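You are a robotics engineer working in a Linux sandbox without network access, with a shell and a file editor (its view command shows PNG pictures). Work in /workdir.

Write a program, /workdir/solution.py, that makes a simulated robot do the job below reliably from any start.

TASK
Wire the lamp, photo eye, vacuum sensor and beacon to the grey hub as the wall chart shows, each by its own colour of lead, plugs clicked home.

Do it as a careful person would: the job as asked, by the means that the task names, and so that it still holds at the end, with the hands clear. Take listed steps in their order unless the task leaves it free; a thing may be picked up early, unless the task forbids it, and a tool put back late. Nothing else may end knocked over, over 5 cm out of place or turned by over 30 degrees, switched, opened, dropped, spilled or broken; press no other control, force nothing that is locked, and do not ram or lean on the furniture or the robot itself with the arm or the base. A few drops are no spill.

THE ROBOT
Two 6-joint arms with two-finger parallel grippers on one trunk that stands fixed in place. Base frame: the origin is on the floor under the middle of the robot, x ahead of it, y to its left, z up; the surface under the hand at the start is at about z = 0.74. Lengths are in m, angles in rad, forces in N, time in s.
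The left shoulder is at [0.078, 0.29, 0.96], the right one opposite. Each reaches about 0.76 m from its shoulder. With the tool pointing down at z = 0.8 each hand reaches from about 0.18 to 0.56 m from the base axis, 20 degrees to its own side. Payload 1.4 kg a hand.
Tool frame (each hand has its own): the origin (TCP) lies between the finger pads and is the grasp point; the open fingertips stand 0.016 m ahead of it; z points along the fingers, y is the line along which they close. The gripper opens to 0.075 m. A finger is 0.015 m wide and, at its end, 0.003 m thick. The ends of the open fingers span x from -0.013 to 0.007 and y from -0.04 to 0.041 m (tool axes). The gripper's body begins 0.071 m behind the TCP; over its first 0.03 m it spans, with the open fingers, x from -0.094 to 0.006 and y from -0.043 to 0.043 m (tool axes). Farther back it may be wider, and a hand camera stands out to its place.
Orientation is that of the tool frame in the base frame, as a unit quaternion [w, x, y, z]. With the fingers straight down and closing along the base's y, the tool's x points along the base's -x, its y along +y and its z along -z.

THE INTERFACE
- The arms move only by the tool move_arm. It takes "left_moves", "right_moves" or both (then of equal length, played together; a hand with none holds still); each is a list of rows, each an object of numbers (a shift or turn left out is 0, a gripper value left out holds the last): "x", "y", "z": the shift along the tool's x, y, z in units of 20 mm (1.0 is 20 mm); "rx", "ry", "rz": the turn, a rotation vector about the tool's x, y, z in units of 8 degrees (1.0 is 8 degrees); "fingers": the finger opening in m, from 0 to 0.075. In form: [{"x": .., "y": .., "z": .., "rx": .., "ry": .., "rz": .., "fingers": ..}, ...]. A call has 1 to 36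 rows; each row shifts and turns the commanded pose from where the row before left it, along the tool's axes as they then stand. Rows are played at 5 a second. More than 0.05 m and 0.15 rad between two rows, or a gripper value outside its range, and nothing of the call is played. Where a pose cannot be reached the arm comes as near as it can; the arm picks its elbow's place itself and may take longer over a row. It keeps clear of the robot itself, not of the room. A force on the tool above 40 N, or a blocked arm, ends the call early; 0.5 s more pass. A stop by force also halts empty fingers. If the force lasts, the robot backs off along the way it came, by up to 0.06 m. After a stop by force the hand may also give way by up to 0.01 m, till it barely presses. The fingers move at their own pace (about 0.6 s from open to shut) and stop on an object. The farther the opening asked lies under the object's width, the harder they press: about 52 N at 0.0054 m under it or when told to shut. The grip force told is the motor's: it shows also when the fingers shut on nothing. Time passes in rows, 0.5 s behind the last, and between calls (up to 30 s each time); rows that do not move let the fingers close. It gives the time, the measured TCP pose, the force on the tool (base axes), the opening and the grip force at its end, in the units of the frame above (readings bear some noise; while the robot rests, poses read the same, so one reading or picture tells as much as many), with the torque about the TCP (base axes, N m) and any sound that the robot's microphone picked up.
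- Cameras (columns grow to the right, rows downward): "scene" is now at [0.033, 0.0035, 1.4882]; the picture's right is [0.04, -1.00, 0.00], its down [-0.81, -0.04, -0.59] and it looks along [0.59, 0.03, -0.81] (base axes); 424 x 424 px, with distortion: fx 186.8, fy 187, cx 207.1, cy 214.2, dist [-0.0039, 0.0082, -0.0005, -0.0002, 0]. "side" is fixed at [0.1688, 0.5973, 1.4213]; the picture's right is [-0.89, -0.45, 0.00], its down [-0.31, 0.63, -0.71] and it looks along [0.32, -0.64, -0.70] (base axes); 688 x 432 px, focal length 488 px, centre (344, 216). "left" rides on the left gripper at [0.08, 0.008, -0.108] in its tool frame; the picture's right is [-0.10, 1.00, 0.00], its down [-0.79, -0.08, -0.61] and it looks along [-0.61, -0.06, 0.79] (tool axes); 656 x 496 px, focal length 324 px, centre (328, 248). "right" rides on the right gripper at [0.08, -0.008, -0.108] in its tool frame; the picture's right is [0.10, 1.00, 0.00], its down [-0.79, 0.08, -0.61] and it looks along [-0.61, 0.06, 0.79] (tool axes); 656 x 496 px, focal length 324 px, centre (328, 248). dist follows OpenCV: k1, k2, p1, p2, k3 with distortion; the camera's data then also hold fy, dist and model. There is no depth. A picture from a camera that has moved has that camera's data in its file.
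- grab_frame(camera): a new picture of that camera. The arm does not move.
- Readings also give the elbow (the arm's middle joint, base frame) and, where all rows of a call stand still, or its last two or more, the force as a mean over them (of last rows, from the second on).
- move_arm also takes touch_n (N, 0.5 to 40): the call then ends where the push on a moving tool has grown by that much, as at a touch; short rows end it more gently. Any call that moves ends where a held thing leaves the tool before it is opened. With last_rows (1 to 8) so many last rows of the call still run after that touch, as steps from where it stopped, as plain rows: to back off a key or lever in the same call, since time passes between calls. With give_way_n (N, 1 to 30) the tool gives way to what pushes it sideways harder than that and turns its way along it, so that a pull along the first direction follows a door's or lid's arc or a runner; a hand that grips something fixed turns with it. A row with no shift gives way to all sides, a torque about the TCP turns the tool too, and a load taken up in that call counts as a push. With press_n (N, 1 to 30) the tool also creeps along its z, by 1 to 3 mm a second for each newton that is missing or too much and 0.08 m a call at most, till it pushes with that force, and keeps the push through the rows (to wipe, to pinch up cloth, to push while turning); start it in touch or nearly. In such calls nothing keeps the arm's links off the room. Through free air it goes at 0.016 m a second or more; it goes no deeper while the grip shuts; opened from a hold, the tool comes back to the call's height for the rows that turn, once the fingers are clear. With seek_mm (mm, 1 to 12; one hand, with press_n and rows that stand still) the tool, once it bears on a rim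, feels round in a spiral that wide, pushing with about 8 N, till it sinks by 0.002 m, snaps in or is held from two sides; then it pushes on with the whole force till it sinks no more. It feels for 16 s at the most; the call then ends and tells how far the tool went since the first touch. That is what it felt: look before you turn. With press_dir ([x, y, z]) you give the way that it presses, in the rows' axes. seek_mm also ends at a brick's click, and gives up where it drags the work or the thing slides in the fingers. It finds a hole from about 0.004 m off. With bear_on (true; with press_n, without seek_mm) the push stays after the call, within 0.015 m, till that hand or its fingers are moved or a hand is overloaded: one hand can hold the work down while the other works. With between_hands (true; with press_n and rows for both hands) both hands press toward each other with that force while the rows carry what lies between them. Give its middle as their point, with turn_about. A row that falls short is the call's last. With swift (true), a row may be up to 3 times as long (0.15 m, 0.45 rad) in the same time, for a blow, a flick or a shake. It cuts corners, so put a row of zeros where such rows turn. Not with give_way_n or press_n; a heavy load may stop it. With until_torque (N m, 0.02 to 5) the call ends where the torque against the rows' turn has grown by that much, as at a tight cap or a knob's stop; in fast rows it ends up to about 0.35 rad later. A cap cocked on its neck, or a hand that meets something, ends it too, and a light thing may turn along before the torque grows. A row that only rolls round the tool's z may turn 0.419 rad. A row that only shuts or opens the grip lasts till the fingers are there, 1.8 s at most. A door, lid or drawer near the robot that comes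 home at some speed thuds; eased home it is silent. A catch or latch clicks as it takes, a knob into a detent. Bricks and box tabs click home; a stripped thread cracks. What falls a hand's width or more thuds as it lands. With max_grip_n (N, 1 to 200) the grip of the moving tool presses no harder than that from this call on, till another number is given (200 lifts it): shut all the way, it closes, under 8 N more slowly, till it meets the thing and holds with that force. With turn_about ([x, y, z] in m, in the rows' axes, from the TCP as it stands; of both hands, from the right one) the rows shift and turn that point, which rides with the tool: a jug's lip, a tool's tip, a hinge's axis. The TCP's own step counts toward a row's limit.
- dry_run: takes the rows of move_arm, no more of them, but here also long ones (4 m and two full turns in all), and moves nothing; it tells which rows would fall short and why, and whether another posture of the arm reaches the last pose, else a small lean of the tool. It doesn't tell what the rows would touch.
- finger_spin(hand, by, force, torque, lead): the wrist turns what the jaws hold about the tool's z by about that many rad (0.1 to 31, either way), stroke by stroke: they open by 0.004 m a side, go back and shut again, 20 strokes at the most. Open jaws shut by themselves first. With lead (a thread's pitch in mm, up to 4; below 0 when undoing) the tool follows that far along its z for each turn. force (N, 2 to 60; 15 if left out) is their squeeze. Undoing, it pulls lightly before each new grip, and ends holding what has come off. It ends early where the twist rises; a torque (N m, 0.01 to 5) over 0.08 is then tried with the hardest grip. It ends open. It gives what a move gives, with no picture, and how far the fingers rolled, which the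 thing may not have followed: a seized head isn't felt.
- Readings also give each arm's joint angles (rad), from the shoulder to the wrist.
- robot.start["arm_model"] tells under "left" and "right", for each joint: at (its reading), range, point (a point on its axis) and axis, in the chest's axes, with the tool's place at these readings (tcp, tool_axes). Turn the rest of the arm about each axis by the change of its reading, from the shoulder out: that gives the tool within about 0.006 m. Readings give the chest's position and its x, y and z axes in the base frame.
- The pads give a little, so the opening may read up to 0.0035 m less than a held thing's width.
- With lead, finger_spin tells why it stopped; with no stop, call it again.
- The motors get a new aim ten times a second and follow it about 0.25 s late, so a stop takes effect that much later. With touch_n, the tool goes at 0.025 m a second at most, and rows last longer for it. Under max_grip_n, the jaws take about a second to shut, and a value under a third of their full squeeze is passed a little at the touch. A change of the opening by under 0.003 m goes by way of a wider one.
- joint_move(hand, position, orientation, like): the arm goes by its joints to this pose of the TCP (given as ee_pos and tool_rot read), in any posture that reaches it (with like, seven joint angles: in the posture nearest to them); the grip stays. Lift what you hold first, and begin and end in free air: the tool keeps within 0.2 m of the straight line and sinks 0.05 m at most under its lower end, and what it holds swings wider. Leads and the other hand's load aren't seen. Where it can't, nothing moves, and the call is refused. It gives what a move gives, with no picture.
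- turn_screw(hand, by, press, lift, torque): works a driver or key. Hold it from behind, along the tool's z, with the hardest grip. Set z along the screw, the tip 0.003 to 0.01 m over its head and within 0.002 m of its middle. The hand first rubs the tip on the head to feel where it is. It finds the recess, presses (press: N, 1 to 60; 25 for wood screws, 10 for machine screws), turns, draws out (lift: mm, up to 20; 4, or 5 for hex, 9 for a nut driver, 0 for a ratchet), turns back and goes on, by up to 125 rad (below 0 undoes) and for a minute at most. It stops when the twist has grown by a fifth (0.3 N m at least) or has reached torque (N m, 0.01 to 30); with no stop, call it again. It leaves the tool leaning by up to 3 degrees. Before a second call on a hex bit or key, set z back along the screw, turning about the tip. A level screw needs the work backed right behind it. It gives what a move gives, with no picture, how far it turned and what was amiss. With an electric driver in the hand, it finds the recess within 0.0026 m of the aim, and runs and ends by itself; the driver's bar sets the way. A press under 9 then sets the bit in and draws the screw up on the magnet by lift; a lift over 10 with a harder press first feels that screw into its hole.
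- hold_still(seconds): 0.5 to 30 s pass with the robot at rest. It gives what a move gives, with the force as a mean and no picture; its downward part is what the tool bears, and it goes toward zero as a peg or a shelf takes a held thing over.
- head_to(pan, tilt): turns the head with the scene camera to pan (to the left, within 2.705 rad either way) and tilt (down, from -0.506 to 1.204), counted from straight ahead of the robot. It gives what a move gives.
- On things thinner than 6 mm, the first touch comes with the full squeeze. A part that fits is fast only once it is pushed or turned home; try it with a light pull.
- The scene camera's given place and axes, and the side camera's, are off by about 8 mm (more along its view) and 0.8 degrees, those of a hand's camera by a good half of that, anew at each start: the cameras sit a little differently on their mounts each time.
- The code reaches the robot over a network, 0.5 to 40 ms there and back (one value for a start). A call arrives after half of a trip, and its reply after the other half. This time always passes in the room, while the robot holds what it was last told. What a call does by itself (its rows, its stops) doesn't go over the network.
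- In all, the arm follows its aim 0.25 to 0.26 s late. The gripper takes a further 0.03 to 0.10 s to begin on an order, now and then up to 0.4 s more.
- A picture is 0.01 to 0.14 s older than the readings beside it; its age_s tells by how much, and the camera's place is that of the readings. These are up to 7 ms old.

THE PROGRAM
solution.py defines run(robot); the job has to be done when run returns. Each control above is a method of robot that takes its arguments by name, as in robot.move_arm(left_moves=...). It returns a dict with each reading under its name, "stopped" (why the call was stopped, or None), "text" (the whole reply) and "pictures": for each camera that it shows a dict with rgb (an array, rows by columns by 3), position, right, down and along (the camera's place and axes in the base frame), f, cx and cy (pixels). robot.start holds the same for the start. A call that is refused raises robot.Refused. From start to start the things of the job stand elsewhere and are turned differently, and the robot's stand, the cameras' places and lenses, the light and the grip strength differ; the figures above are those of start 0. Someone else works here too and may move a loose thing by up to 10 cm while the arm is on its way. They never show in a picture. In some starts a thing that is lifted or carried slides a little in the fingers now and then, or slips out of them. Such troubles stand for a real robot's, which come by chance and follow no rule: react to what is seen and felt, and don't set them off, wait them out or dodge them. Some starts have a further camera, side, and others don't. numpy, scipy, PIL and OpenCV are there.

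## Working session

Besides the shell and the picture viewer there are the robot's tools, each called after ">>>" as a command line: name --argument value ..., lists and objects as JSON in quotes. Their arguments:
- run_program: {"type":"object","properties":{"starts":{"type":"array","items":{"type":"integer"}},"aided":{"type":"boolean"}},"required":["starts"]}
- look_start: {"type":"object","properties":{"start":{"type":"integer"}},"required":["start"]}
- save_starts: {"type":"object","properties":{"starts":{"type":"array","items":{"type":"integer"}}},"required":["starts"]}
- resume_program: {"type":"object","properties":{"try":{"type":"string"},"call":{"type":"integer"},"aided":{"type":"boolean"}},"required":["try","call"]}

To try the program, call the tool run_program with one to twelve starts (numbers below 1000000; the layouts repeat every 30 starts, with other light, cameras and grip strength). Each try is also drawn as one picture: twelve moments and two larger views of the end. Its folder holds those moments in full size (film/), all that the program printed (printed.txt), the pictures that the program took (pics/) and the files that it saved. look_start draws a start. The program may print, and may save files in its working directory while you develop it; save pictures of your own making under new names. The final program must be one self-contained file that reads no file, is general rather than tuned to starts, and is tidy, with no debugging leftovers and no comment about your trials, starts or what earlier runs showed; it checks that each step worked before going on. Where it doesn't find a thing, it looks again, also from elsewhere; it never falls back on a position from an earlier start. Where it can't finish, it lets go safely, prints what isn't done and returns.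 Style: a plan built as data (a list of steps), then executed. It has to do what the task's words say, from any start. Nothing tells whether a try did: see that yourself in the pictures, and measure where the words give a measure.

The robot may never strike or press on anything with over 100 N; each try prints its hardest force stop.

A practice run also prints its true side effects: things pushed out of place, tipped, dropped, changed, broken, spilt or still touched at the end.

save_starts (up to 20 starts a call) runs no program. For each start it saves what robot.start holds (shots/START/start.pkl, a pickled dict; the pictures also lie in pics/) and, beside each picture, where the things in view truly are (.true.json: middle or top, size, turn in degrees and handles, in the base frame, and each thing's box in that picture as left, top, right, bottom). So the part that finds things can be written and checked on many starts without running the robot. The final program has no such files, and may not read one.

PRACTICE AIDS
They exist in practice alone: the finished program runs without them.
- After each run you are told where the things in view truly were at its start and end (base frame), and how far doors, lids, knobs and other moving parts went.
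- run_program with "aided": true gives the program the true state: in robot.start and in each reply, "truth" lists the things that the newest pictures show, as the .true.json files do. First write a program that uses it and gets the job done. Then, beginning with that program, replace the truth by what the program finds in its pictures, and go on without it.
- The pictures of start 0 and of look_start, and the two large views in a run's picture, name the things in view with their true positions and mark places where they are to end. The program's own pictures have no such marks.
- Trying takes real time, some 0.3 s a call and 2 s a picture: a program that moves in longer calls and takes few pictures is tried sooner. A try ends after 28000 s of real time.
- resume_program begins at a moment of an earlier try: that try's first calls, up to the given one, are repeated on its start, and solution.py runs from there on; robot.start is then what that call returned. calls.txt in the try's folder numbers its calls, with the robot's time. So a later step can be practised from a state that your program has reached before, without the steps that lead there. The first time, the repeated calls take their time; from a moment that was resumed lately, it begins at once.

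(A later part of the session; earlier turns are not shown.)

```bash
cd /workdir; cat src/f_job.py | head -c 29500
```

```text
# ---------------------------------------------------------------- the job

PORTS, DEVICES = ("X1", "X2", "X3", "X4"), ("lamp", "eye", "vacuum", "beacon")
SURVEY_VIEWS, MOST_STEPS, MOST_SETBACKS, MOST_STROKES, MOST_SWINGS, MOST_SECONDS = 10, 36, 8, 6, 6, 4000
SHIFTING_COST, DRAGGING_COST = 4.3, 8.8


class Wiring:
    def __init__(self, robot):
        self.bench = Bench()
        self.arms = [Arm(robot, hand, self.bench) for hand in SIDE]
        self.arms[0].other, self.arms[1].other = self.arms[::-1]
        self.last_known = {}
        self.tried = []
        self.doubted = []

    @property
    def holder(self):
        return next((arm for arm in self.arms if arm.held), None)

    def arm(self, hand):
        return self.arms[list(SIDE).index(hand)]

    def missing(self):
        return [(colour, name) for colour, ends in self.bench.chart.items() for name in ends if name not in self.bench.plugged]

    # ---- getting to know the bench

    def find_row(self):
        for x, arm in itertools.product((0.33, 0.26, 0.4, 0.3, 0.36), self.arms):
            if arm.sighting_count() == 0:
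                known = bool(self.bench.calibration.sightings)
                with suppress(Setback):
                    arm.look_at(self.bench.hub * [known, 1, 1] + [x - 0.33 * known, -0.07 * SIDE[arm.hand], 0], 0.29)
        if not all(arm.sighting_count() for arm in self.arms):
            raise Setback("the row of sockets is not found")

    def calibrate(self, hand):
        """Find the camera's mount over the bare table, then the arm's errors from unlike views of the row."""
        arm = self.arm(hand)
        arm.other.park()
        best = 0
        for across in (0.22, 0.1, 0.3):
            above = np.array([min(self.bench.hub[0] + 0.1, 0.47), self.bench.hub[1] - across * SIDE[hand], 0.88])
            with suppress(Setback):
                arm.travel(arm.joints_for(above, FINGERS_DOWN))
            shots = []
            for width in (0.012, 0.04, OPEN):
                arm.grip(width)
                shots.append((arm.picture(), arm.width))
            mount, share = fit_mount(hand, shots)
            if share > best:
                best, self.bench.calibration.mounts[hand] = share, mount
            if best > 0.6:
                break
        target = self.bench.hub + [0.02, -0.04 * SIDE[hand], 0]
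        visited = [arm.joints]
        while arm.sighting_count() < SURVEY_VIEWS:
            if len(visited) > 3 * SURVEY_VIEWS:
                raise Setback(f"the {hand} camera does not make out the sockets")
            q, _ = arm.viewpoints(target, [0.22, 0.29], [0.15, 0.45, 0.8])
            novelty = norm(q[:, None] - np.array(visited)).min(1)
            visited.append(q[np.argmax(novelty - 0.45 * norm(q - arm.joints))])
            with suppress(Setback):
                arm.travel(visited[-1])
                self.bench.note(arm.look(learn=True))

    def read_chart(self):
        middle = np.array([self.bench.hub[0] + WALL_BEHIND, self.bench.hub[1], 0.93])
        labels = {colour: [] for colour in COLOURS}
        for rises, arm, k in itertools.product(((0.05, -0.07), (0, -0.11), (0.1, -0.04)), self.arms, (0, 1)):
            with suppress(Setback):
                arm.other.park()
                q, _ = arm.viewpoints(middle + rises[k] * UP, [0.32, 0.38], [0.9, 1.1, 1.3])
                R = forward(arm.hand, q)[1]
                arm.travel(q[np.argmin(arm.effort(q) - 2 * (R @ CLEAR_SIGHT)[:, 0] + 2 * abs(R[:, 2, 1]))], OPEN)
                view = arm.look()
                for colour in COLOURS:
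                    labels[colour] += chart_labels(view, middle, colour)
            if all(labels.values()):
                ports, devices = (read_words([[pair[end] for pair in pairs] for pairs in labels.values()], words)
                                  for end, words in enumerate((PORTS, DEVICES)))
                if ports and devices:
                    self.bench.chart = dict(zip(COLOURS, zip(ports, devices)))
                    return
        raise Setback("the wall chart cannot be read")

    def look_down_on(self, place, distance=0.26):
        """A view of a place by the hand that gets the better one."""
        def cost(arm):
            with suppress(Setback):
                return arm.best_viewpoint(place, distance)[0]
            return np.inf

        for arm in sorted(self.arms, key=cost):
            with suppress(Setback):
                return arm.look_at(place, distance)
        raise Setback("neither camera can get a view")

    def inspect(self):
        """Look whether a socket that was filled shows its hole again, and deal with any plug that was heard to pop."""
        bench, popped = self.bench, "pop" in self.bench.heard
        bench.heard.discard("pop")
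        unseen = [name for name in ROW if name in bench.plugged]
        while unseen:
            view = self.look_down_on(bench.sockets[unseen.pop(0)] - [0, 0.06, 0])
            spots = ring_spots(view)
            for name, colour in list(bench.plugged.items()):
                socket = bench.sockets[name]
                if (norm(view.on_level(spots, socket[2]) - socket) < 0.008).any():
                    del bench.plugged[name]
                    self.last_known[colour], popped = socket, False
                if name in unseen and (name not in bench.plugged or stands_at(view, colour, socket)):
                    unseen.remove(name)
        if popped:
            self.doubted = list(bench.plugged)

    # ---- picking a plug up

    def search(self, colour):
        """Look for loose plugs of a colour that lie flat: where they last were, then all over the table."""
        hub = self.bench.hub * [1, 1, 0] + TABLE * UP
        places = [self.last_known[colour] * [1, 1, 0] + TABLE * UP] if colour in self.last_known else []
        places += [plug.centre for plug in self.bench.lying if plug.colour == colour]
        scan = [hub + [x, y, 0] for x in (0.03, 0.2) for y in (0, 0.17, -0.17, 0.34, -0.34)]
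        places += sorted(scan, key=lambda place: norm(place - (places or [hub])[0]))
        suspects = 0
        while places and suspects < 3:
            with suppress(Setback):
                view = self.look_down_on(places.pop(0))
                if plugs := [plug for plug in self.bench.note(view) if plug.colour == colour]:
                    return plugs
                if len(thick := self.bench.plug_places(view, colour)) > 2:
                    self.last_known[colour] = thick[norm(thick - np.median(thick, 0)).argmin()]
                    places.insert(0, self.last_known[colour] + [0.05 * suspects, 0, 0])
                    suspects += 1
        return []

    def doubt(self, grasp):
        """A cost for grasps like those that were tried before."""
        return sum(1 + (old.arm is grasp.arm) + (old.along == grasp.along) for old in self.tried
                   if norm(old.plug.centre - grasp.plug.centre) < 0.012)

    def pick(self, colour, sockets):
        plugs, options = self.search(colour), []
        for arm, passing in passing_costs(self.arms, sockets).items():
            for plug, (opening, tight) in itertools.product(plugs, ((PICK_OPENING, 0), (0.021, 0.5))):
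                # The other plug is dragged along with this one, and must not end up against the row.
                tight += sum(35 * np.clip(self.bench.hub[0] + 0.1 - other.centre[0], 0, 0.06) for other in plugs
                             if other.centre[0] < plug.centre[0])
                ways = [(along, with_turning(passing, arm, plug), extra) for along, extra in ((FRONT_GRIP, 0), (0.0145, 0.6))]
                for along, angles, extra in ways + [(along, SHIFTING_ANGLES, SHIFTING_COST) for along in (0.003, -0.006)]:
                    grasp = table_grasp(arm, plug, along, angles, opening)
                    grasp.cost += extra + tight + 10 * clutter(self.bench, plug, along, opening) + self.doubt(grasp)
                    options.append(grasp)
        grasp = min(options, key=lambda option: option.cost, default=None)
        if grasp:
            self.last_known[colour] = grasp.plug.centre
        if not grasp or grasp.cost > DRAGGING_COST:
            return self.drag(colour)
        self.tried.append(grasp)
        arm, (p, R) = grasp.arm, grasp.pose()

        def look_again(view, place_spread):
            plug, share = track_plug(view, grasp.plug, 0.012, 0.2, place_spread, LYING_SPREADS[1])
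            if share < 0.45:
                raise Setback(f"the {colour} plug is no longer where it was")
            grasp.plug = plug
            return grasp.pose()

        spread = LYING_SPREADS[0]
        if grasp.angle > 0 or abs(grasp.roll) > 0.2:
            p, R = look_again(arm.look_at(grasp.plug.centre, 0.22, R), spread)
            spread = [0.001, 0.001, 0.004]
        self.hover(grasp)
        p, R = look_again(arm.look(), spread)
        self.descend(grasp)
        if not arm.take(grasp.plug):
            raise Setback(f"the fingers did not close on the {colour} plug alone")
        self.bench.lying = [plug for plug in self.bench.lying if norm(plug.centre - grasp.plug.centre) > 0.01]
        arm.slide(lifted(p, R), R, 0.015, rest=1)
        return arm.check_held(arm.look())

    @staticmethod
    def hover(grasp):
        arm, (p, R) = grasp.arm, grasp.pose()
        arm.other.park()
        arm.travel(arm.joints_for(lifted(p, R), R), grasp.opening, rest=0)
        arm.slide(p - 0.025 * R[:, 2], R, 0.02, rest=1)

    @staticmethod
    def descend(grasp):
        arm, (p, R) = grasp.arm, grasp.pose()
        arm.settle(p - 0.02 * R[:, 2], R, 0.002, R[:, 2], 0.007)
        arm.settle(p + 0.0055 * UP, R, 0.0013, UP, 0.002)
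        arm.settle(p + 0.0005 * UP, R, 0.001, UP, 0.001, steps=1)
        if arm.pose[0][2] - p[2] > 0.003:
            arm.shift(-0.005 * UP)
        if norm(arm.pose[0] - p) > 0.006:
            raise Setback("the fingers have come down on something")

    def drag(self, colour):
        """Pinch the lead near a loose plug that cannot be picked up as it lies, and draw it into the open."""
        bench = self.bench
        end = self.last_known.get(colour, bench.hub) * [1, 1, 0] + TABLE * UP
        view = self.look_down_on(np.array([np.clip(end[0], bench.hub[0] + 0.04, 0.58), end[1], TABLE]))
        plugs = [plug for plug in bench.note(view) if plug.colour == colour]
        places, directions = find_cable(view, colour)
        pieces = [Plug(colour, places[k], directions[k]) for k in np.flatnonzero(bench.in_the_open(view, places))]
        pieces += [Plug(colour, plug.centre - 0.026 * plug.axis - 0.002 * UP, plug.axis) for plug in plugs]
        options = []
        for piece, arm, (opening, tight) in itertools.product(pieces, self.arms, ((0.022, 0), (PINCH_OPENING, 0.6))):
            grasp = table_grasp(arm, piece, 0, PINCHING_ANGLES, opening)
            grasp.cost += tight + 40 * norm(piece.centre - end) + self.doubt(grasp)
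            options.append(grasp)
        grasp = min(options, key=lambda option: option.cost, default=None)
        if not grasp or not np.isfinite(grasp.cost):
            self.tried.clear()
            raise Setback(f"the {colour} lead offers no hold")
        self.tried.append(grasp)
        arm, (p, R) = grasp.arm, grasp.pose()
        goals = np.transpose(grid(bench.hub[0] + np.arange(0.08, 0.2, 0.02), np.arange(-0.3, 0.31, 0.03), [TABLE]))
        costs = arm.effort(arm.joints_for(p + goals - end, R)) + 4 * abs(goals[:, 1]) + 10 * abs(norm(goals - end) - 0.08)
        costs += 100 * np.maximum(0.01 - arm.room(arm.joints_for(p + goals - end, R), PICK_OPENING).min(-1), 0)
        costs += 6 * abs(goals[:, 0] - min(bench.hub[0] + 0.14, 0.5)) + [crowding(bench, goal, colour) for goal in goals]
        way = goals[costs.argmin()] - end
        self.hover(grasp)
        self.descend(grasp)
        arm.grip(0)
        high = p + np.clip(norm(grasp.plug.centre - end), 0.05, 0.1) * UP
        share = arm.draw([(place, R) for place in np.linspace(high, high + way, 5)], 0.013) / 5
        arm.slide(arm.pose[0] * [1, 1, 0] + (p[2] + 0.006) * UP, R)
        self.last_known[colour] = end + share * way
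        self.let_go(arm)

    def put_down(self, arm, sockets):
        if grasp := plan_laying(arm, sockets, len(self.tried)):
            p, R = grasp.pose()
            arm.other.park()
            arm.travel(arm.joints_for(lifted(p, R), R), rest=0)
            ends = p + (arm.held.centre + np.outer([-0.02, PIN_END], arm.held.axis)) @ R.T
            arm.slide(p + max(TABLE + 0.003 - ends[:, 2].min(), 0) * UP, R, rest=1)
        self.let_go(arm)

    def let_go(self, arm):
        if arm.held:
            self.last_known[arm.held.colour] = arm.pose[0]
        arm.held = None
        if arm.width < RELEASE_OPENING - 0.004:
            arm.grip(RELEASE_OPENING)
        p, R = arm.pose
        arm.slide(p - 0.025 * R[:, 2], R)
        arm.slide(lifted(p + 0.03 * UP, R), R, 0.02)

    # ---- passing it to the other hand

    def pass_over(self, giver, posture, along, angle, closing):
        taker, planned = giver.other, giver.held

        def taking_pose(plug):
            R = grasp_axes(plug.axis, unit(closing - plug.axis * (plug.axis @ closing)), angle)
            return plug.centre + along * plug.axis - R @ PAD, R

        taker.park()
        giver.travel(posture)
        giver.check_held(giver.look(learn=True))
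        if norm(giver.held.centre - planned.centre) > 0.004 or giver.held.axis @ planned.axis < 0.985:
            raise Setback("the plug has slid in the fingers")
        p, R = taking_pose(giver.held.moved(*giver.pose))
        above, behind, close, _ = taking_way(p, R)
        taker.travel(taker.joints_for(above, R), TAKE_OPENING, rest=0)
        try:
            taker.slide(behind, R, 0.02)
            best, plug = 0, None
            for aside in (0, 1, -1):
                taker.slide(close + 0.009 * aside * R[:, 1], R @ turn([0.14 * aside, 0, 0]), rest=1)
                found, share = track_plug(taker.look(), giver.held.moved(*giver.pose), 0.014, 0, [0.002] * 3, [0.012] * 3)
                if share > best:
                    best, plug = share, found
                if best > 0.78:
                    break
            if best < 0.45 or giver.width < GRIP_RANGE[0]:
                raise Setback(f"the {taker.hand} camera does not make out the offered plug")
            p, R = taking_pose(plug)
            taker.settle(p - 0.014 * R[:, 2], R, 0.003, R[:, 2], 0.006)
            taker.settle(p, R, 0.0011, R[:, 1], 0.001)
            if not taker.take(plug) and taker.width > GRIP_RANGE[1]:
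                taker.grip(TAKE_OPENING)
                taker.settle(p - 0.004 * plug.axis, R, 0.0011, R[:, 1], 0.001)
                taker.take(plug.moved(-0.002 * plug.axis, np.eye(3)))
            if not taker.held:
                raise Setback(f"the {taker.hand} fingers did not close on the plug alone")
        except Setback:
            taker.grip(TAKE_OPENING)
            taker.slide(behind, R)
            taker.slide(above, R, 0.02)
            raise
        giver.held = None
        giver.grip(RELEASE_OPENING)
        p, R = giver.pose
        giver.slide(p - 0.045 * R[:, 2], R, 0.015)
        giver.park()

    # ---- seating it

    def seat(self, arm, name, R):
        bench = self.bench

        def over(place, height):
            axes = Rotation.align_vectors([-UP], [R @ arm.held.axis])[0].as_matrix() @ R
            return place + (PIN_END + height) * UP - axes @ arm.held.centre, axes

        def look():
            view = arm.look(learn=True)
            arm.check_held(view)
            if (R @ arm.held.axis)[2] > -0.98:
                raise Setback("the plug has turned in the fingers")
            return find_ring(view, bench.sockets[name], 0.008)

        arm.other.park()
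        above = [arm.joints_for(*over(bench.sockets[name], height)) for height in (0.1, 0.075, 0.05)]
        arm.travel(next((q for q in above if arm.margin(q) > 0.07), above[-1]), rest=0)
        arm.slide(*over(bench.sockets[name], 0.04), 0.016)
        sight = unit(R @ (arm.held.centre - nominal_mount(arm.hand)[0]))
        aside = unit(R[:, 0] * [1, 1, 0]) * (-0.02 if sight[2] < -0.93 else 0)
        for offset in (aside, 0.018 * R[:, 1], -0.018 * R[:, 1]):
            arm.slide(*over(bench.sockets[name] + offset, 0.02), 0.016, rest=1)
            if (ring := look()) is not None:
                break
        else:
            ring = bench.sockets[name]
        for reach, doubt in ((0.009, 0), (0.012, 0.002), (0.012, -0.002)):
            arm.settle(*over(ring, 0.009), 0.002, UP, 0.004)
            if (closer := look()) is not None:
                ring = closer
            bench.heard.discard("snap")
            hole = ring + doubt * R[:, arm.setbacks % 2] * [1, 1, 0]
            arm.settle(*over(hole, 0.0025), 0.0007, UP, 0.0015)
            arm.settle(*over(hole, -0.004), 0.001, UP, 0.002, steps=2)
            if not self.push_home(arm, ring):
                arm.rub(*over(ring, 0), reach, arm.held.centre + PIN_END * arm.held.axis)
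                self.push_home(arm, ring)
            if "snap" in bench.heard:
                bench.plugged[name] = colour = arm.held.colour
                self.tried.clear()
                self.last_known.pop(colour, None)
                if bench.cramped and bench.narrow(name) and abs(angle := turn_wanted(arm, arm.joints, name)) > 0.3:
                    self.twist(arm, angle)
                arm.held = None
                return self.let_go(arm)
            arm.slide(*over(ring, 0.016))
            arm.anchor()
        arm.setbacks += 2
        raise Setback(f"the plug does not click home in {name}")

    def push_home(self, arm, ring):
        """Push the plug in harder and harder, and tell whether it clicked."""
        collar = arm.held.centre + SEATED * arm.held.axis
        for push in PUSHES:
            arm.exert(push, collar)
            p, R = arm.pose
            if "snap" in self.bench.heard or (push > PUSHES[0] and (p + R @ collar - ring)[2] > 0.005):
                break
        arm.exert(0, collar)
        return "snap" in self.bench.heard

    @staticmethod
    def twist(arm, angle):
        """Turn a plug in its socket, stroke by stroke."""
        poses, at = plan_stroke(arm, np.sign(angle))
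        steps = round(10 * abs(angle))
        for stroke in range(MOST_STROKES):
            if stroke:
                start = max(0, at - min(steps, 8))
                arm.grip(RELEASE_OPENING)
                arm.sweep(poses[start:at][::-1])
                arm.settle(*poses[start], 0.002, UP, 0.002, steps=3)
                arm.grip(0)
                at = start
            if ahead := poses[at + 1:at + 1 + steps]:
                arm.sweep(ahead)
            at, steps = at + len(ahead), steps - len(ahead)
            if steps < 2 or at < 2:
                break

    def press_again(self, name):
        """Take hold of a plug that may have come loose in its socket and push it home."""
        bench = self.bench
        colour, socket = bench.plugged.pop(name), bench.sockets[name]
        held = plug_in_hand(colour, 0, REAR_GRIP)
        (cost, R), arm = min(((seating_pose(arm, held, name), arm) for arm in self.arms), key=lambda option: option[0][0])
        bench.plugged[name] = colour
        if not np.isfinite(cost):
            raise Setback(f"the plug in {name} is out of reach")
        plug = Plug(colour, socket + (SEATED + 0.003) * UP, -UP)
        p = plug.centre - R @ held.centre
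        arm.other.park()
        arm.travel(arm.joints_for(p + 0.09 * UP, R), TAKE_OPENING, rest=0)
        arm.slide(p + 0.035 * UP, R, rest=1)
        found, share = track_plug(arm.look(learn=True), plug, 0.008, 0, [0.0015, 0.0015, 0.003], [0.01] * 3)
        plug = found if share > 0.6 else plug
        p = plug.centre - R @ held.centre
        arm.settle(p + 0.025 * UP, R, 0.002, UP, 0.006)
        arm.settle(p, R, 0.0013, UP, 0.002)
        bench.heard.discard("snap")
        if arm.take(plug) and self.push_home(arm, socket):
            self.doubted.clear()
        arm.held = None
        self.let_go(arm)

    # ---- keeping the leads off the robot

    def loops_on_robot(self):
        """For each lead that reaches the edge of the robot's platform, a place on either strand just short of that."""
        bench = self.bench
        x, y, z = grid([-0.008, 0.002, 0.028], np.arange(-0.42, 0.42, 0.002), np.arange(-0.05, 0.026, 0.005))
        places, count = PLATFORM_EDGE + np.c_[x, y, z], 0
        misses = {colour: np.zeros(len(places)) for colour in COLOURS}
        for across in np.linspace(*np.clip(bench.hub[1] + np.array([-0.25, 0.25]), -0.28, 0.28), 7):
            view = self.look_down_on(PLATFORM_EDGE + [0.02, across, 0], 0.22)
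            pixels = view.project(places)
            past_housings = bench.housing_distance(view.on_level(pixels, TABLE + 0.02), ("lamp", "eye")) > 0.008
            shown = view.shows(places) & (past_housings | (x > 0.01)) & ((view.place[0] > PLATFORM_EDGE[0]) | (z >= 0))
            count += shown
            for colour, miss in misses.items():
                gaps = cv2.distanceTransform(1 - view.mask[colour], cv2.DIST_L2, 5)
                np.maximum(miss, shown * sample(gaps, pixels) / view.scale(places), out=miss)
        loops = []
        for colour, miss in misses.items():
            detour = sum(norm(places - bench.sockets[end] - PLUG_TOP) for end in self.bench.chart[colour])
            lead = (miss < 0.002) & (count > 1) & (detour < LOOP_LENGTH)
            if len(touching := places[lead & (x < 0.01)]):
                strands = places[lead & (x > 0.01)]
                strands = strands[norm(strands[:, None] - touching).min(1) < 0.05]
                for way, choice in itertools.product((1, -1), [strands if len(strands) else touching]):
                    strand = choice[way * choice[:, 1] > (way * choice[:, 1]).max() - 0.016]
                    loops.append((colour, np.array([places[:, 0].max(), *np.median(strand[:, 1:], 0)])))
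        return loops

    def swing_away(self, colour, strand):
        pinch = np.minimum(strand - 0.004 * UP, [np.inf, np.inf, PLATFORM_EDGE[2]])
        socket = min((self.bench.sockets[end] for end in self.bench.chart[colour]), key=lambda place: norm(place - pinch))
        cost, arm, poses = min((plan_swinging(arm, pinch, socket) for arm in self.arms), key=lambda plan: plan[0])
        if not np.isfinite(cost):
            raise Setback(f"the {colour} lead is out of reach")
        p, R = poses[0]
        arm.other.park()
        arm.travel(arm.joints_for(p + 0.07 * UP, R), 0.05, rest=0)
        arm.slide(p + 0.02 * UP, R)
        arm.settle(p, R, 0.003, UP, 0.003, steps=3)
        arm.grip(0)
        if arm.draw(poses, 0.01) == len(poses):
            p, R = poses[-1]
            outward = unit((p - socket) * [1, 1, 0])
            arm.grip(0.008)
            arm.draw([(p + s * outward - min(s, p[2] - socket[2] - 0.04) * UP, R) for s in np.arange(0.008, 0.13, 0.008)], 0.008)
        arm.grip(0.05)
        p, R = arm.pose
        arm.slide(p + 0.07 * UP, R)

    def tidy(self):
        """Turn away the loops of lead that have come to rest on the robot."""
        if not self.bench.cramped:
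            return
        for rounds_left in range(MOST_SWINGS, -1, -1):
            with suppress(Setback):
                if not (loops := self.loops_on_robot()):
                    return
                if rounds_left:
                    self.attempt(self.swing_away, *loops[rounds_left % len(loops)])
        print("not done: a lead may still touch the robot")

    # ---- one lead after the other

    def advance(self, colour, sockets):
        """Do the next thing that brings a plug of this colour nearer to one of the sockets."""
        arm = self.holder
        if arm is None:
            return self.pick(colour, sockets)
        if arm.width < 0.001:
            return self.let_go(arm)
        if arm.width > GRIP_RANGE[0] and arm.setbacks < 3:
            if held_along(arm.held) < 0.008 and arm.held.axis[2] > 0.5:
                options = {name: seating_pose(arm, arm.held, name) for name in sockets}
                name = min(options, key=lambda n: options[n][0] + sockets[n])
                if np.isfinite(options[name][0]):
                    return self.seat(arm, name, options[name][1])
            if passing := plan_passing(arm, sockets):
                return self.pass_over(arm, *passing)
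        return self.put_down(arm, sockets) if arm.setbacks < 6 else self.let_go(arm)

    def recover(self):
        """Bring hands that a setback has left among the things up into the clear."""
        for arm in self.arms:
            arm.setbacks += 1
            p, R = arm.pose
            with suppress(Setback):
                if arm.held and self.bench.plugged_distance(p + R @ arm.held.centre) < 0:
                    arm.held = None
                if arm.held and p[2] < OVER_LEADS - 0.01:
                    arm.slide(p + (OVER_LEADS - p[2]) * UP, R)
                elif not arm.held and (p[2] < TRAVEL_FLOOR + 0.025 or arm.width < GRIP_RANGE[1]):
                    self.let_go(arm)

    def attempt(self, action, *arguments):
        try:
            action(*arguments)
            for arm in self.arms:
                arm.setbacks = 0
        except Setback as setback:
            print(f"setback: {setback}")
            self.recover()

    def reluctance(self, colour, port, device):
        """The cost of beginning with either socket. If cramped, the first is the one on the side of the lead's bend."""
        bench = self.bench
        if not bench.cramped:
            return {port: 0, device: 0.8}
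        bend = -sum(plug.axis[1] for plug in [plug for plug in bench.lying if plug.colour == colour] or self.search(colour))
        return dict(zip(sorted((port, device), key=lambda name: -bend * bench.sockets[name][1]), (0, 5)))

    def connect(self, colour, port, device):
        reluctance = self.reluctance(colour, port, device)
        for _ in range(MOST_STEPS):
            sockets = {name: extra for name, extra in reluctance.items() if name not in self.bench.plugged}
            if not sockets or self.arms[0].setbacks > MOST_SETBACKS or self.arms[0].reply["time"] > MOST_SECONDS:
                break
            self.attempt(self.advance, colour, sockets)
        if self.holder:
            self.attempt(self.put_down, self.holder, {port: 0})
        if self.holder:
            self.attempt(self.let_go, self.holder)
        for arm in self.arms:
            arm.setbacks = 0

    def secure(self, always):
        """Check the seated plugs, if one was heard to pop or in any case."""
        if always or "pop" in self.bench.heard:
            self.attempt(self.inspect)
        while self.doubted:
            self.attempt(self.press_again, self.doubted.pop())

    def hindrance(self, first, later):
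        """How much the loop of a lead, once connected, is in the way of a later lead's plugs and sockets."""
        a, b = (self.bench.sockets[name] for name in self.bench.chart[first])
        detours = [norm(plug.centre - a) + norm(plug.centre - b) for plug in self.bench.lying if plug.colour == later]
        spanned = [dot(self.bench.sockets[name] - a, self.bench.sockets[name] - b) < 0 for name in self.bench.chart[later]]
        return np.clip((LOOP_LENGTH - np.array(detours)) / 0.1, 0, 1).sum() + 0.4 * sum(spanned)

    def plan_wiring(self):
        """The steps that are still to do, in the order in which the leads hinder each other least."""
        orders = itertools.permutations(dict(self.missing()))
        colours = min(orders, key=lambda order: sum(self.hindrance(*pair) for pair in itertools.combinations(order, 2)))
        steps = [step for colour in colours for step in (("connect", colour, *self.bench.chart[colour]), ("secure", False))]
        return steps and steps + [("tidy",), ("secure", True)]

    def stand_clear(self):
        for arm in self.arms + self.arms[:1]:
            with suppress(Setback):
                arm.park(0.1)

    def execute(self, plan):
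        for name, *arguments in plan:
            getattr(self, name)(*arguments)


def run(robot):
    job = Wiring(robot)
    try:
        job.execute([("find_row",), ("calibrate", "right"), ("calibrate", "left"), ("read_chart",)])
        for _ in range(3):
            job.execute(job.plan_wiring())
    except Setback as setback:
        print(f"not finished: {setback}")
    job.stand_clear()
    for colour, name in job.missing():
        print(f"not done: the {colour} lead is not plugged into {name}")
```

```bash
cd /workdir; cat src/a_core.py src/c_world.py; sed -n 298,308p src/d_arm.py
```

```text
"""Wire the lamp, photo eye, vacuum sensor and beacon to the hub as the wall chart shows.

The plugs lie flat and the sockets face up. So one hand picks a plug up by its front end,
the other takes it from behind and pushes it into its socket until it clicks.
"""
import itertools
import re
from contextlib import suppress
from dataclasses import dataclass, field

import cv2
import numpy as np
from scipy import ndimage
from scipy.spatial.transform import Rotation

UP = np.array([0.0, 0.0, 1.0])
TABLE = 0.74
COLOURS = ("red", "yellow", "green", "blue")

# A plug is measured along its axis from the middle of its coloured body toward the pin.
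BODY_RADIUS, BODY_HALF, PIN_END, PIN_LENGTH = 0.0069, 0.0112, 0.0288, 0.008
SEATED, PLUG_TOP = PIN_END - PIN_LENGTH, 0.048 * UP
RING_RADIUS = 0.0085


class Setback(Exception):
    """A step did not work out and may be tried again."""


class OutOfReach(Setback):
    """The arm has gone only as far as it can."""


# ---------------------------------------------------------------- geometry

def norm(v):
    return np.linalg.norm(v, axis=-1)


def unit(v):
    return v / np.maximum(norm(v), 1e-12)[..., None]


def dot(a, b):
    return (a * b).sum(-1)


def turn(vector):
    return Rotation.from_rotvec(vector).as_matrix()


def rotvec(matrix):
    return Rotation.from_matrix(matrix).as_rotvec()


def apply(R, v):
    return (R @ np.asarray(v)[..., None])[..., 0]


def heading(angle):
    return np.stack([np.cos(angle), np.sin(angle), 0 * angle], -1)


def grid(*axes):
    return [a.ravel() for a in np.meshgrid(*axes, indexing="ij")]


def thinned(points, spacing):
    return points[np.unique(np.round(points[:, :2] / spacing), axis=0, return_index=True)[1]]


def segment_distance(points, a, b):
    along = np.clip(dot(points - a, b - a) / dot(b - a, b - a), 0, 1)
    return norm(points - a - along[..., None] * (b - a))


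def box_distance(points, low, high):
    out = np.maximum(np.subtract(low, points), points - high)
    return norm(np.maximum(out, 0)) + np.minimum(out.max(-1), 0)


# ---------------------------------------------------------------- kinematics

SIDE = {"left": -1, "right": 1}
JOINT_LOW = np.array([-2.583, -1.536, 0.30, -1.536, 0.035, -2.059])
JOINT_HIGH = np.array([3.019, 2.059, 3.054, 1.536, 3.107, 2.059])
UPPER_ARM, FOREARM, WRIST_LINK = 0.264, 0.2523, 0.0739
ELBOW_ZERO, WRIST_ZERO = 1.811, 0.2404
WRIST = np.array([-0.0443, 0.0, -0.1664])
PAD = np.array([-0.0005, 0.0, 0.0105])
OPEN = 0.075
FINGERS_DOWN = np.diag([-1.0, 1.0, -1.0])


def arm_base(hand):
    return np.array([0.06, -0.3 * SIDE[hand], 0.96])


def inverse(hand, p, R):
    """Joint angles for tool poses."""
    side = SIDE[hand]
    wrist = p + R @ WRIST - arm_base(hand)
    azimuth = np.arctan2(wrist[..., 1], wrist[..., 0])
    out, x, z = heading(azimuth), R[..., 0], R[..., 2]
    pitch = np.arctan2(-z[..., 2], dot(z, out))
    swing = np.arcsin(np.clip(dot(z, np.cross(UP, out)), -1, 1))
    r = dot(wrist, out) - 0.02 - WRIST_LINK * np.cos(pitch)
    h = wrist[..., 2] + WRIST_LINK * np.sin(pitch)
    d, rise = np.hypot(r, h), np.arctan2(h, r)
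    upper, lower = (np.arccos(np.clip((a * a + d * d - b * b) / (2 * a * d), -1, 1))
                    for a, b in ((UPPER_ARM, FOREARM), (FOREARM, UPPER_ARM)))
    shoulder = np.pi / 2 - rise - upper
    level = -out * np.sin(pitch)[..., None] - UP * np.cos(pitch)[..., None]
    roll = np.arctan2(dot(np.cross(level, x), z), dot(level, x))
    return np.stack([side * azimuth, shoulder, lower - rise - shoulder + ELBOW_ZERO,
                     pitch - lower + rise - WRIST_ZERO, np.pi / 2 - side * swing, side * roll], -1)


def chain(hand, q):
    """Tool position and axes, and a point on each joint's axis with that axis."""
    side = SIDE[hand]
    out = heading(side * q[..., 0])
    across = np.cross(UP, out)
    _, q2, q3, q4, q5, q6 = np.moveaxis(q[..., None], -2, 0)

    def ray(dip):
        return out * np.cos(dip) - UP * np.sin(dip)

    slope = q2 + q3 - ELBOW_ZERO
    pitch, swing, roll = slope + q4 + WRIST_ZERO, side * (np.pi / 2 - q5), side * q6
    base = arm_base(hand) + 0 * out
    shoulder = base + 0.02 * out
    elbow = shoulder + UPPER_ARM * ray(q2 - np.pi / 2)
    cuff = elbow + FOREARM * ray(slope)
    wrist = cuff + WRIST_LINK * ray(pitch)
    z = ray(pitch) * np.cos(swing) + across * np.sin(swing)
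    level = ray(pitch + np.pi / 2)
    x = level * np.cos(roll) + np.cross(z, level) * np.sin(roll)
    R = np.stack([x, np.cross(z, x), z], -1)
    points = np.stack([base, shoulder, elbow, cuff, wrist, wrist], -2)
    axes = np.stack([side * UP + 0 * out, across, across, across, side * level, side * z], -2)
    return wrist - R @ WRIST, R, points, axes


def forward(hand, q):
    return chain(hand, q)[:2]


def joint_margin(q):
    return np.minimum(q - JOINT_LOW, JOINT_HIGH - q).min(-1)


def gravity_torque(hand, q):
    p, R, points, axes = chain(hand, q)
    _, shoulder, elbow, cuff, wrist, _ = np.moveaxis(points, -2, 0)
    masses = (((shoulder + elbow) / 2, 1.0, 1), (elbow, 0.4, 1), ((elbow + cuff) / 2, 0.7, 2),
              (cuff, 0.3, 2), (wrist, 0.4, 3), (p + R @ [-0.035, 0, -0.1], 0.9, 5))
    return sum(dot(np.cross(place[..., None, :] - points, -9.81 * mass * UP), axes) * (np.arange(6) <= link)
               for place, mass, link in masses)


# Balls (x, y, z, radius in the tool frame) that fill one finger and the rest of the hand.
FINGER_BALLS = np.array([
    [2, 1.3, 13, 3.5], [-4, 1.3, 13, 3.5], [2, 2, 6, 4], [-9, 2, 6, 4], [1, 3, -3, 5], [-16, 3, -2, 5],
    [-1, 4, -14, 7], [-23, 4, -12, 7], [-3, 8, -30, 10], [-20, 8, -30, 10], [-34, 6, -26, 8],
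    [-6, 11, -50, 14], [-28, 11, -50, 14], [-48, 9, -42, 11], [-68, 11, -54, 12]]) / 1000
HAND_BALLS = np.array(
    [[x, y, -86, 21] for x in (-78, -44, -10) for y in (-28, 0, 28)]
    + [[-44, 0, -125, 36], [15, 0, -128, 14], [40, 0, -128, 14], [62, 0, -128, 14], [88, 0, -118, 28]]) / 1000
ARM_RADII = [0.06, 0.05, 0.045, 0.045, 0.045, 0.045, 0.04, 0.04]
BALL_RADII = np.r_[FINGER_BALLS[:, 3], FINGER_BALLS[:, 3], HAND_BALLS[:, 3], ARM_RADII]


def hand_balls(width):
    finger = FINGER_BALLS[:, :3] + [0, width / 2, 0]
    return np.vstack([finger, finger * [1, -1, 1], HAND_BALLS[:, :3]])


def arm_balls(hand, q, width):
    p, R, points, axes = chain(hand, q)
    elbow, cuff, wrist = np.moveaxis(points[..., 2:5, :], -2, 0)
    links = [elbow + (cuff - elbow) * t for t in np.linspace(0, 1, 6)]
    links += [wrist, wrist - 0.045 * SIDE[hand] * axes[..., 4, :]]
    return np.concatenate([p[..., None, :] + hand_balls(width) @ np.swapaxes(R, -1, -2), np.stack(links, -2)], -2)


def gaps_between(mine, theirs):
    """The gap between each ball of one arm and the other arm."""
    squares = dot(mine, mine)[..., None] + dot(theirs, theirs)[..., None, :] - 2 * mine @ np.swapaxes(theirs, -1, -2)
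    return (np.sqrt(abs(squares)) - BALL_RADII).min(-1) - BALL_RADII


def grasp_axes(axis, closing, angle):
    """Tool axes that close along `closing`, with `axis` turned by `angle` from z toward x."""
    angle = np.asarray(angle)[..., None]
    third = np.cross(closing, axis)
    z = axis * np.cos(angle) - third * np.sin(angle)
    return np.stack([np.cross(closing, z), closing + 0 * z, z], -1)


# ---------------------------------------------------------------- the bench

# The bolted row, from the hub's middle: each socket's offset along y and its height over the table.
ROW = {"lamp": (0.3, 0.04), "eye": (0.185, 0.04), "X1": (0.075, 0.0325), "X2": (0.025, 0.0325),
       "X3": (-0.025, 0.0325), "X4": (-0.075, 0.0325), "vacuum": (-0.19, 0.0365), "beacon": (-0.307, 0.0305)}
# How far the housing under a socket reaches to the right and to the left.
HOUSINGS = {"lamp": (0.04, 0.04), "eye": (0.023, 0.023), "X2": (0.126, 0.076), "vacuum": (0.034, 0.034),
            "beacon": (0.086, 0.036)}
TOWER = np.array([-0.012, -0.055, 0.0])
WALL_BEHIND, EDGE_BEFORE = 0.305, 0.07
PLATFORM_EDGE = np.array([0.158, 0.0, 0.85])
PLATFORM = ([-0.3, -0.445, 0.785], PLATFORM_EDGE + [0.005, 0.445, 0.008])
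HEAD_POLE = ([-0.1, -0.07, 0.8], [0.08, 0.07, 1.7])
TRAVEL_FLOOR, OVER_LEADS = 0.8, 0.87
LEAD_REACH, LOOP_LENGTH = 0.29, 0.37


class Calibration:
    """Estimates the sockets' places together with each arm's errors from sightings of the rings.

    An arm has six joint offsets, six sags under load, a shift of its tool and a turn of its camera.
    """

    ARM_MEAN = np.r_[[0] * 9, [0.01] * 3, [0] * 6]
    ARM_SPREAD = np.r_[[0.035] * 6, 1e-5, 0.002, 0.003, 0.01, 0.015, 0.03, [0.0015] * 3, [0.003] * 3]
    JOINT_PLAY, PIXEL_NOISE = 0.0025, 0.4
    PART = {"left": slice(0, 18), "right": slice(18, 36)}

    def __init__(self):
        row = np.array([[0.33, 0.04 + y, TABLE + z] for y, z in ROW.values()])
        swing = np.cross(UP, row - row.mean(0)).ravel()
        self.spread = np.diag(np.r_[self.ARM_SPREAD, self.ARM_SPREAD, [0.002, 0.002, 0.0015] * len(ROW)] ** 2)
        self.spread[36:, 36:] += np.tile(np.diag([0.12, 0.1, 0.001]) ** 2, (len(ROW), len(ROW)))
        self.spread[36:, 36:] += 0.02 ** 2 * np.outer(swing, swing)
        self.prior = np.r_[self.ARM_MEAN, self.ARM_MEAN, row.ravel()]
        self.prior_weight = np.linalg.inv(self.spread)
        self.state = self.prior.copy()
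        self.mounts = {hand: nominal_mount(hand) for hand in SIDE}
        self.sightings = []

    @property
    def sockets(self):
        return dict(zip(ROW, self.state[36:].reshape(-1, 3)))

    def joint_error(self, hand, q):
        errors = self.state[self.PART[hand]]
        return errors[:6] + errors[6:12] * gravity_torque(hand, q)

    def tool_shift(self, hand):
        return self.state[self.PART[hand]][12:15]

    def poses(self, hand, q, state):
        """The true poses of the tool and its camera at these joint readings."""
        errors = state[..., self.PART[hand]]
        p, R = forward(hand, q + errors[..., :6] + errors[..., 6:12] * gravity_torque(hand, q))
        p, carrier = p + apply(R, errors[..., 12:15]), R @ turn(errors[..., 15:])
        return (p, R), (p + carrier @ self.mounts[hand][0], carrier @ self.mounts[hand][1])

    def predict(self, hand, q, focal):
        """Where the rings show from the picture's middle, how that varies with the state, and its noise."""
        states = self.state + 1e-6 * np.eye(len(self.state) + 1, len(self.state), -1)
        place, axes = self.poses(hand, q, states)[1]
        local = (states[:, 36:].reshape(len(states), -1, 3) - place[:, None]) @ axes
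        pixels = (focal * local[..., :2] / np.maximum(local[..., 2:], 0.02)).reshape(len(states), -1)
        J = (pixels[1:] - pixels[0]).T / 1e-6
        play = self.JOINT_PLAY * J[:, self.PART[hand]][:, :6]
        return pixels[0], J, play @ play.T + self.PIXEL_NOISE ** 2 * np.eye(len(J))

    def match(self, hand, q, view):
        """Tell which ring in the picture is which socket; empty unless one reading is clearly the best."""
        spots = ring_spots(view) - view.middle
        expected, J, noise = self.predict(hand, q, view.focal)
        spread = J @ self.spread @ J.T + noise
        spread += np.diag(2 + 5e-4 * np.diag(spread))

        def surprise(pairs):
            rows = pixel_rows(pairs)
            miss = spots[list(pairs.values())].ravel() - expected[rows]
            return miss @ np.linalg.solve(spread[np.ix_(rows, rows)], miss)

        near = np.flatnonzero(norm(expected.reshape(-1, 2)) < 2 * view.focal)
        options = [pair for pair in itertools.product(near, range(len(spots))) if surprise(dict([pair])) < 16]
        readings = []
        for seed in options:
            pairs = dict([seed])
            while more := [{**pairs, k: j} for k, j in options if k not in pairs and j not in pairs.values()]:
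                grown = min(more, key=surprise)
                if surprise(grown) > surprise(pairs) + 14:
                    break
                pairs = grown
            readings.append((12 * len(pairs) - surprise(pairs), pairs))
        merit, best = max(readings, key=lambda reading: reading[0], default=(0, {}))
        rival = max((other for other, pairs in readings if not pairs.items() & best.items()), default=0)
        return {k: spots[j] for k, j in best.items()} if len(best) >= 3 and merit > rival + 7 else {}

    def add(self, hand, q, focal, rings):
        self.sightings.append((hand, q, focal, pixel_rows(rings), np.ravel(list(rings.values()))))
        for _ in range(4 if len(self.sightings) < 25 else 1):
            weight, pull = self.prior_weight.copy(), self.prior_weight @ (self.prior - self.state)
            for *shot, rows, seen in self.sightings:
                expected, J, noise = self.predict(*shot)
                miss, trust = seen - expected[rows], np.linalg.inv(noise[np.ix_(rows, rows)])
                trust /= np.sqrt(1 + miss @ trust @ miss / (3 * len(rows)))
                weight += J[rows].T @ trust @ J[rows]
                pull += J[rows].T @ trust @ miss
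            self.spread = np.linalg.inv(weight)
            self.state = self.state + self.spread @ pull


def pixel_rows(rings):
    return [2 * ring + k for ring in rings for k in (0, 1)]


@dataclass
class Bench:
    """What is known of the bench: the row, the plugs that stand in it, and what was last seen and heard."""
    calibration: Calibration = field(default_factory=Calibration)
    chart: dict = field(default_factory=dict)
    plugged: dict = field(default_factory=dict)
    lying: list = field(default_factory=list)
    views: list = field(default_factory=list)
    heard: set = field(default_factory=set)

    @property
    def sockets(self):
        return self.calibration.sockets

    @property
    def hub(self):
        return (self.sockets["X2"] + self.sockets["X3"]) / 2

    @property
    def standoff(self):
        """How far the row is from the robot's platform."""
        return self.hub[0] - PLATFORM_EDGE[0]

    @property
    def cramped(self):
        """Whether a loop of lead that falls toward the robot can come to rest on it."""
        return self.standoff < LOOP_LENGTH / 2

    def partner(self, name):
        """The socket that this one is to be wired to."""
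        return next(end for ends in self.chart.values() if name in ends for end in ends if end != name)

    def narrow(self, name):
        """Whether this socket is so near its partner that their lead stands in a tall loop."""
        return norm(self.sockets[self.partner(name)] - self.sockets[name]) < LOOP_LENGTH / 2

    def housing_distance(self, points, names=HOUSINGS):
        return np.minimum.reduce([box_distance(points - self.sockets[name], [-0.047, -HOUSINGS[name][0], -0.1],
                                               [0.023, HOUSINGS[name][1], 0]) for name in names])

    def tower_distance(self, points):
        foot = self.sockets["beacon"] + TOWER
        return segment_distance(points, foot, foot + 0.065 * UP) - 0.018

    def plugged_distance(self, points, height=0.04):
        gaps = [segment_distance(points, self.sockets[name], self.sockets[name] + height * UP) for name in self.plugged]
        return np.minimum.reduce(gaps + [np.ones(points.shape[:-1])]) - BODY_RADIUS

    def distance(self, points, travelling=False):
        """How far points are from all that is fixed, the table aside. Travel also keeps over the leads."""
        gaps = [box_distance(points, *PLATFORM), box_distance(points, *HEAD_POLE)]
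        gaps += [segment_distance(points - arm_base(hand), -0.11 * UP, 0.03 * UP) - 0.064 for hand in SIDE]
        if not self.calibration.sightings:
            return np.minimum.reduce(gaps + [points[..., 2] - 0.85, 0.51 - points[..., 0], 0.46 - points[..., 1]])
        gaps += [self.hub[0] + WALL_BEHIND - points[..., 0], self.hub[1] + 0.52 - points[..., 1],
                 self.tower_distance(points)]
        if travelling:
            return np.minimum.reduce(gaps + [points[..., 2] - TRAVEL_FLOOR, self.plugged_distance(points, 0.05) - 0.023])
        return np.minimum.reduce(gaps + [self.housing_distance(points), self.plugged_distance(points)])

    def in_the_open(self, view, places):
        """Whether places are on the table, with nothing coloured that is fixed between them and the camera."""
        sight = places[:, None] + unit(view.place - places)[:, None] * np.arange(-0.01, 0.2, 0.005)[:, None]
        gaps = [self.housing_distance(sight, ("lamp", "eye", "vacuum")) + 0.003,
                self.tower_distance(sight), self.plugged_distance(sight) - 0.003]
        on_table = box_distance((places - self.hub)[:, :2], [-EDGE_BEFORE, -0.58], [WALL_BEHIND + 0.01, 0.47]) < 0
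        return on_table & (np.minimum.reduce(gaps).min(1) > 0)

    def plug_places(self, view, colour):
        places = thick_places(view, colour)
        return places[self.in_the_open(view, places)]

    def note(self, view):
        """Bring what is known of the loose plugs up to date, and give those that this view shows."""
        self.views = self.views[-11:] + [view]
        seen = [plug for colour in COLOURS for plug in find_lying(view, colour, self.plug_places(view, colour))]
        kept = [old for old in self.lying if all(norm(old.centre - new.centre) > 0.012 for new in seen)
                and self.covered(old.centre + 0.004 * CIRCLE, [old.colour]).any()]
        self.lying = []
        for colour in COLOURS:
            loose = 2 - list(self.plugged.values()).count(colour)
            self.lying += [plug for plug in seen + kept if plug.colour == colour][:loose]
        return seen

    def covered(self, points, colours=COLOURS):
        """Whether a lead lay at each of these points when it was last in sight."""
        answer = np.zeros(points.shape[:-1], bool)
        for view in self.views:
            pixels = view.project(points)
            shown = (sample(view.free, pixels, 0) > 0) & (unit(view.place - points)[..., 2] > 0.5)
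            answer = np.where(shown, sum(sample(view.mask[colour], pixels, 0) for colour in colours) > 0, answer)
        return answer

    def lying_distance(self, points, apart_from):
        """How far points are from the loose plugs, save the one at the given place."""
        gaps = [segment_distance(points, plug.centre - 0.009 * plug.axis, plug.centre + 0.02 * plug.axis)
                for plug in self.lying if norm(plug.centre - apart_from) > 0.006]
        return np.minimum.reduce(gaps + [np.ones(points.shape[:-1])]) - BODY_RADIUS

    def within_reach(self, colour, centres, axes):
        """Whether the lead is long enough for its loose plug to be at these poses."""
        fixed = [self.sockets[name] + 0.08 * UP for name, lead in self.plugged.items() if lead == colour]
        return norm(centres - 0.06 * axes - fixed[0]) < LEAD_REACH if fixed else np.ones(centres.shape[:-1], bool)
        good = good[self.travel_gap(q[good], OPEN) > (0.025 if self.sighting_count() > 3 else 0.045)]
        if not len(good):
            raise Setback(f"the {self.hand} camera cannot get a view")
        return q[good], lean[good]

    def best_viewpoint(self, target, distance, like=None):
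        """The cost and the posture for looking down on a place, if wanted with tool axes like the given ones."""
        q, lean = self.viewpoints(target, [distance, distance + 0.04], [0, 0.2, 0.4, 0.65])
        cost = self.effort(q) + 2 * lean + 2 * lean ** 2
        if like is not None:
            cost += 1.2 * norm(rotvec(like.T @ forward(self.hand, q)[1]))
```

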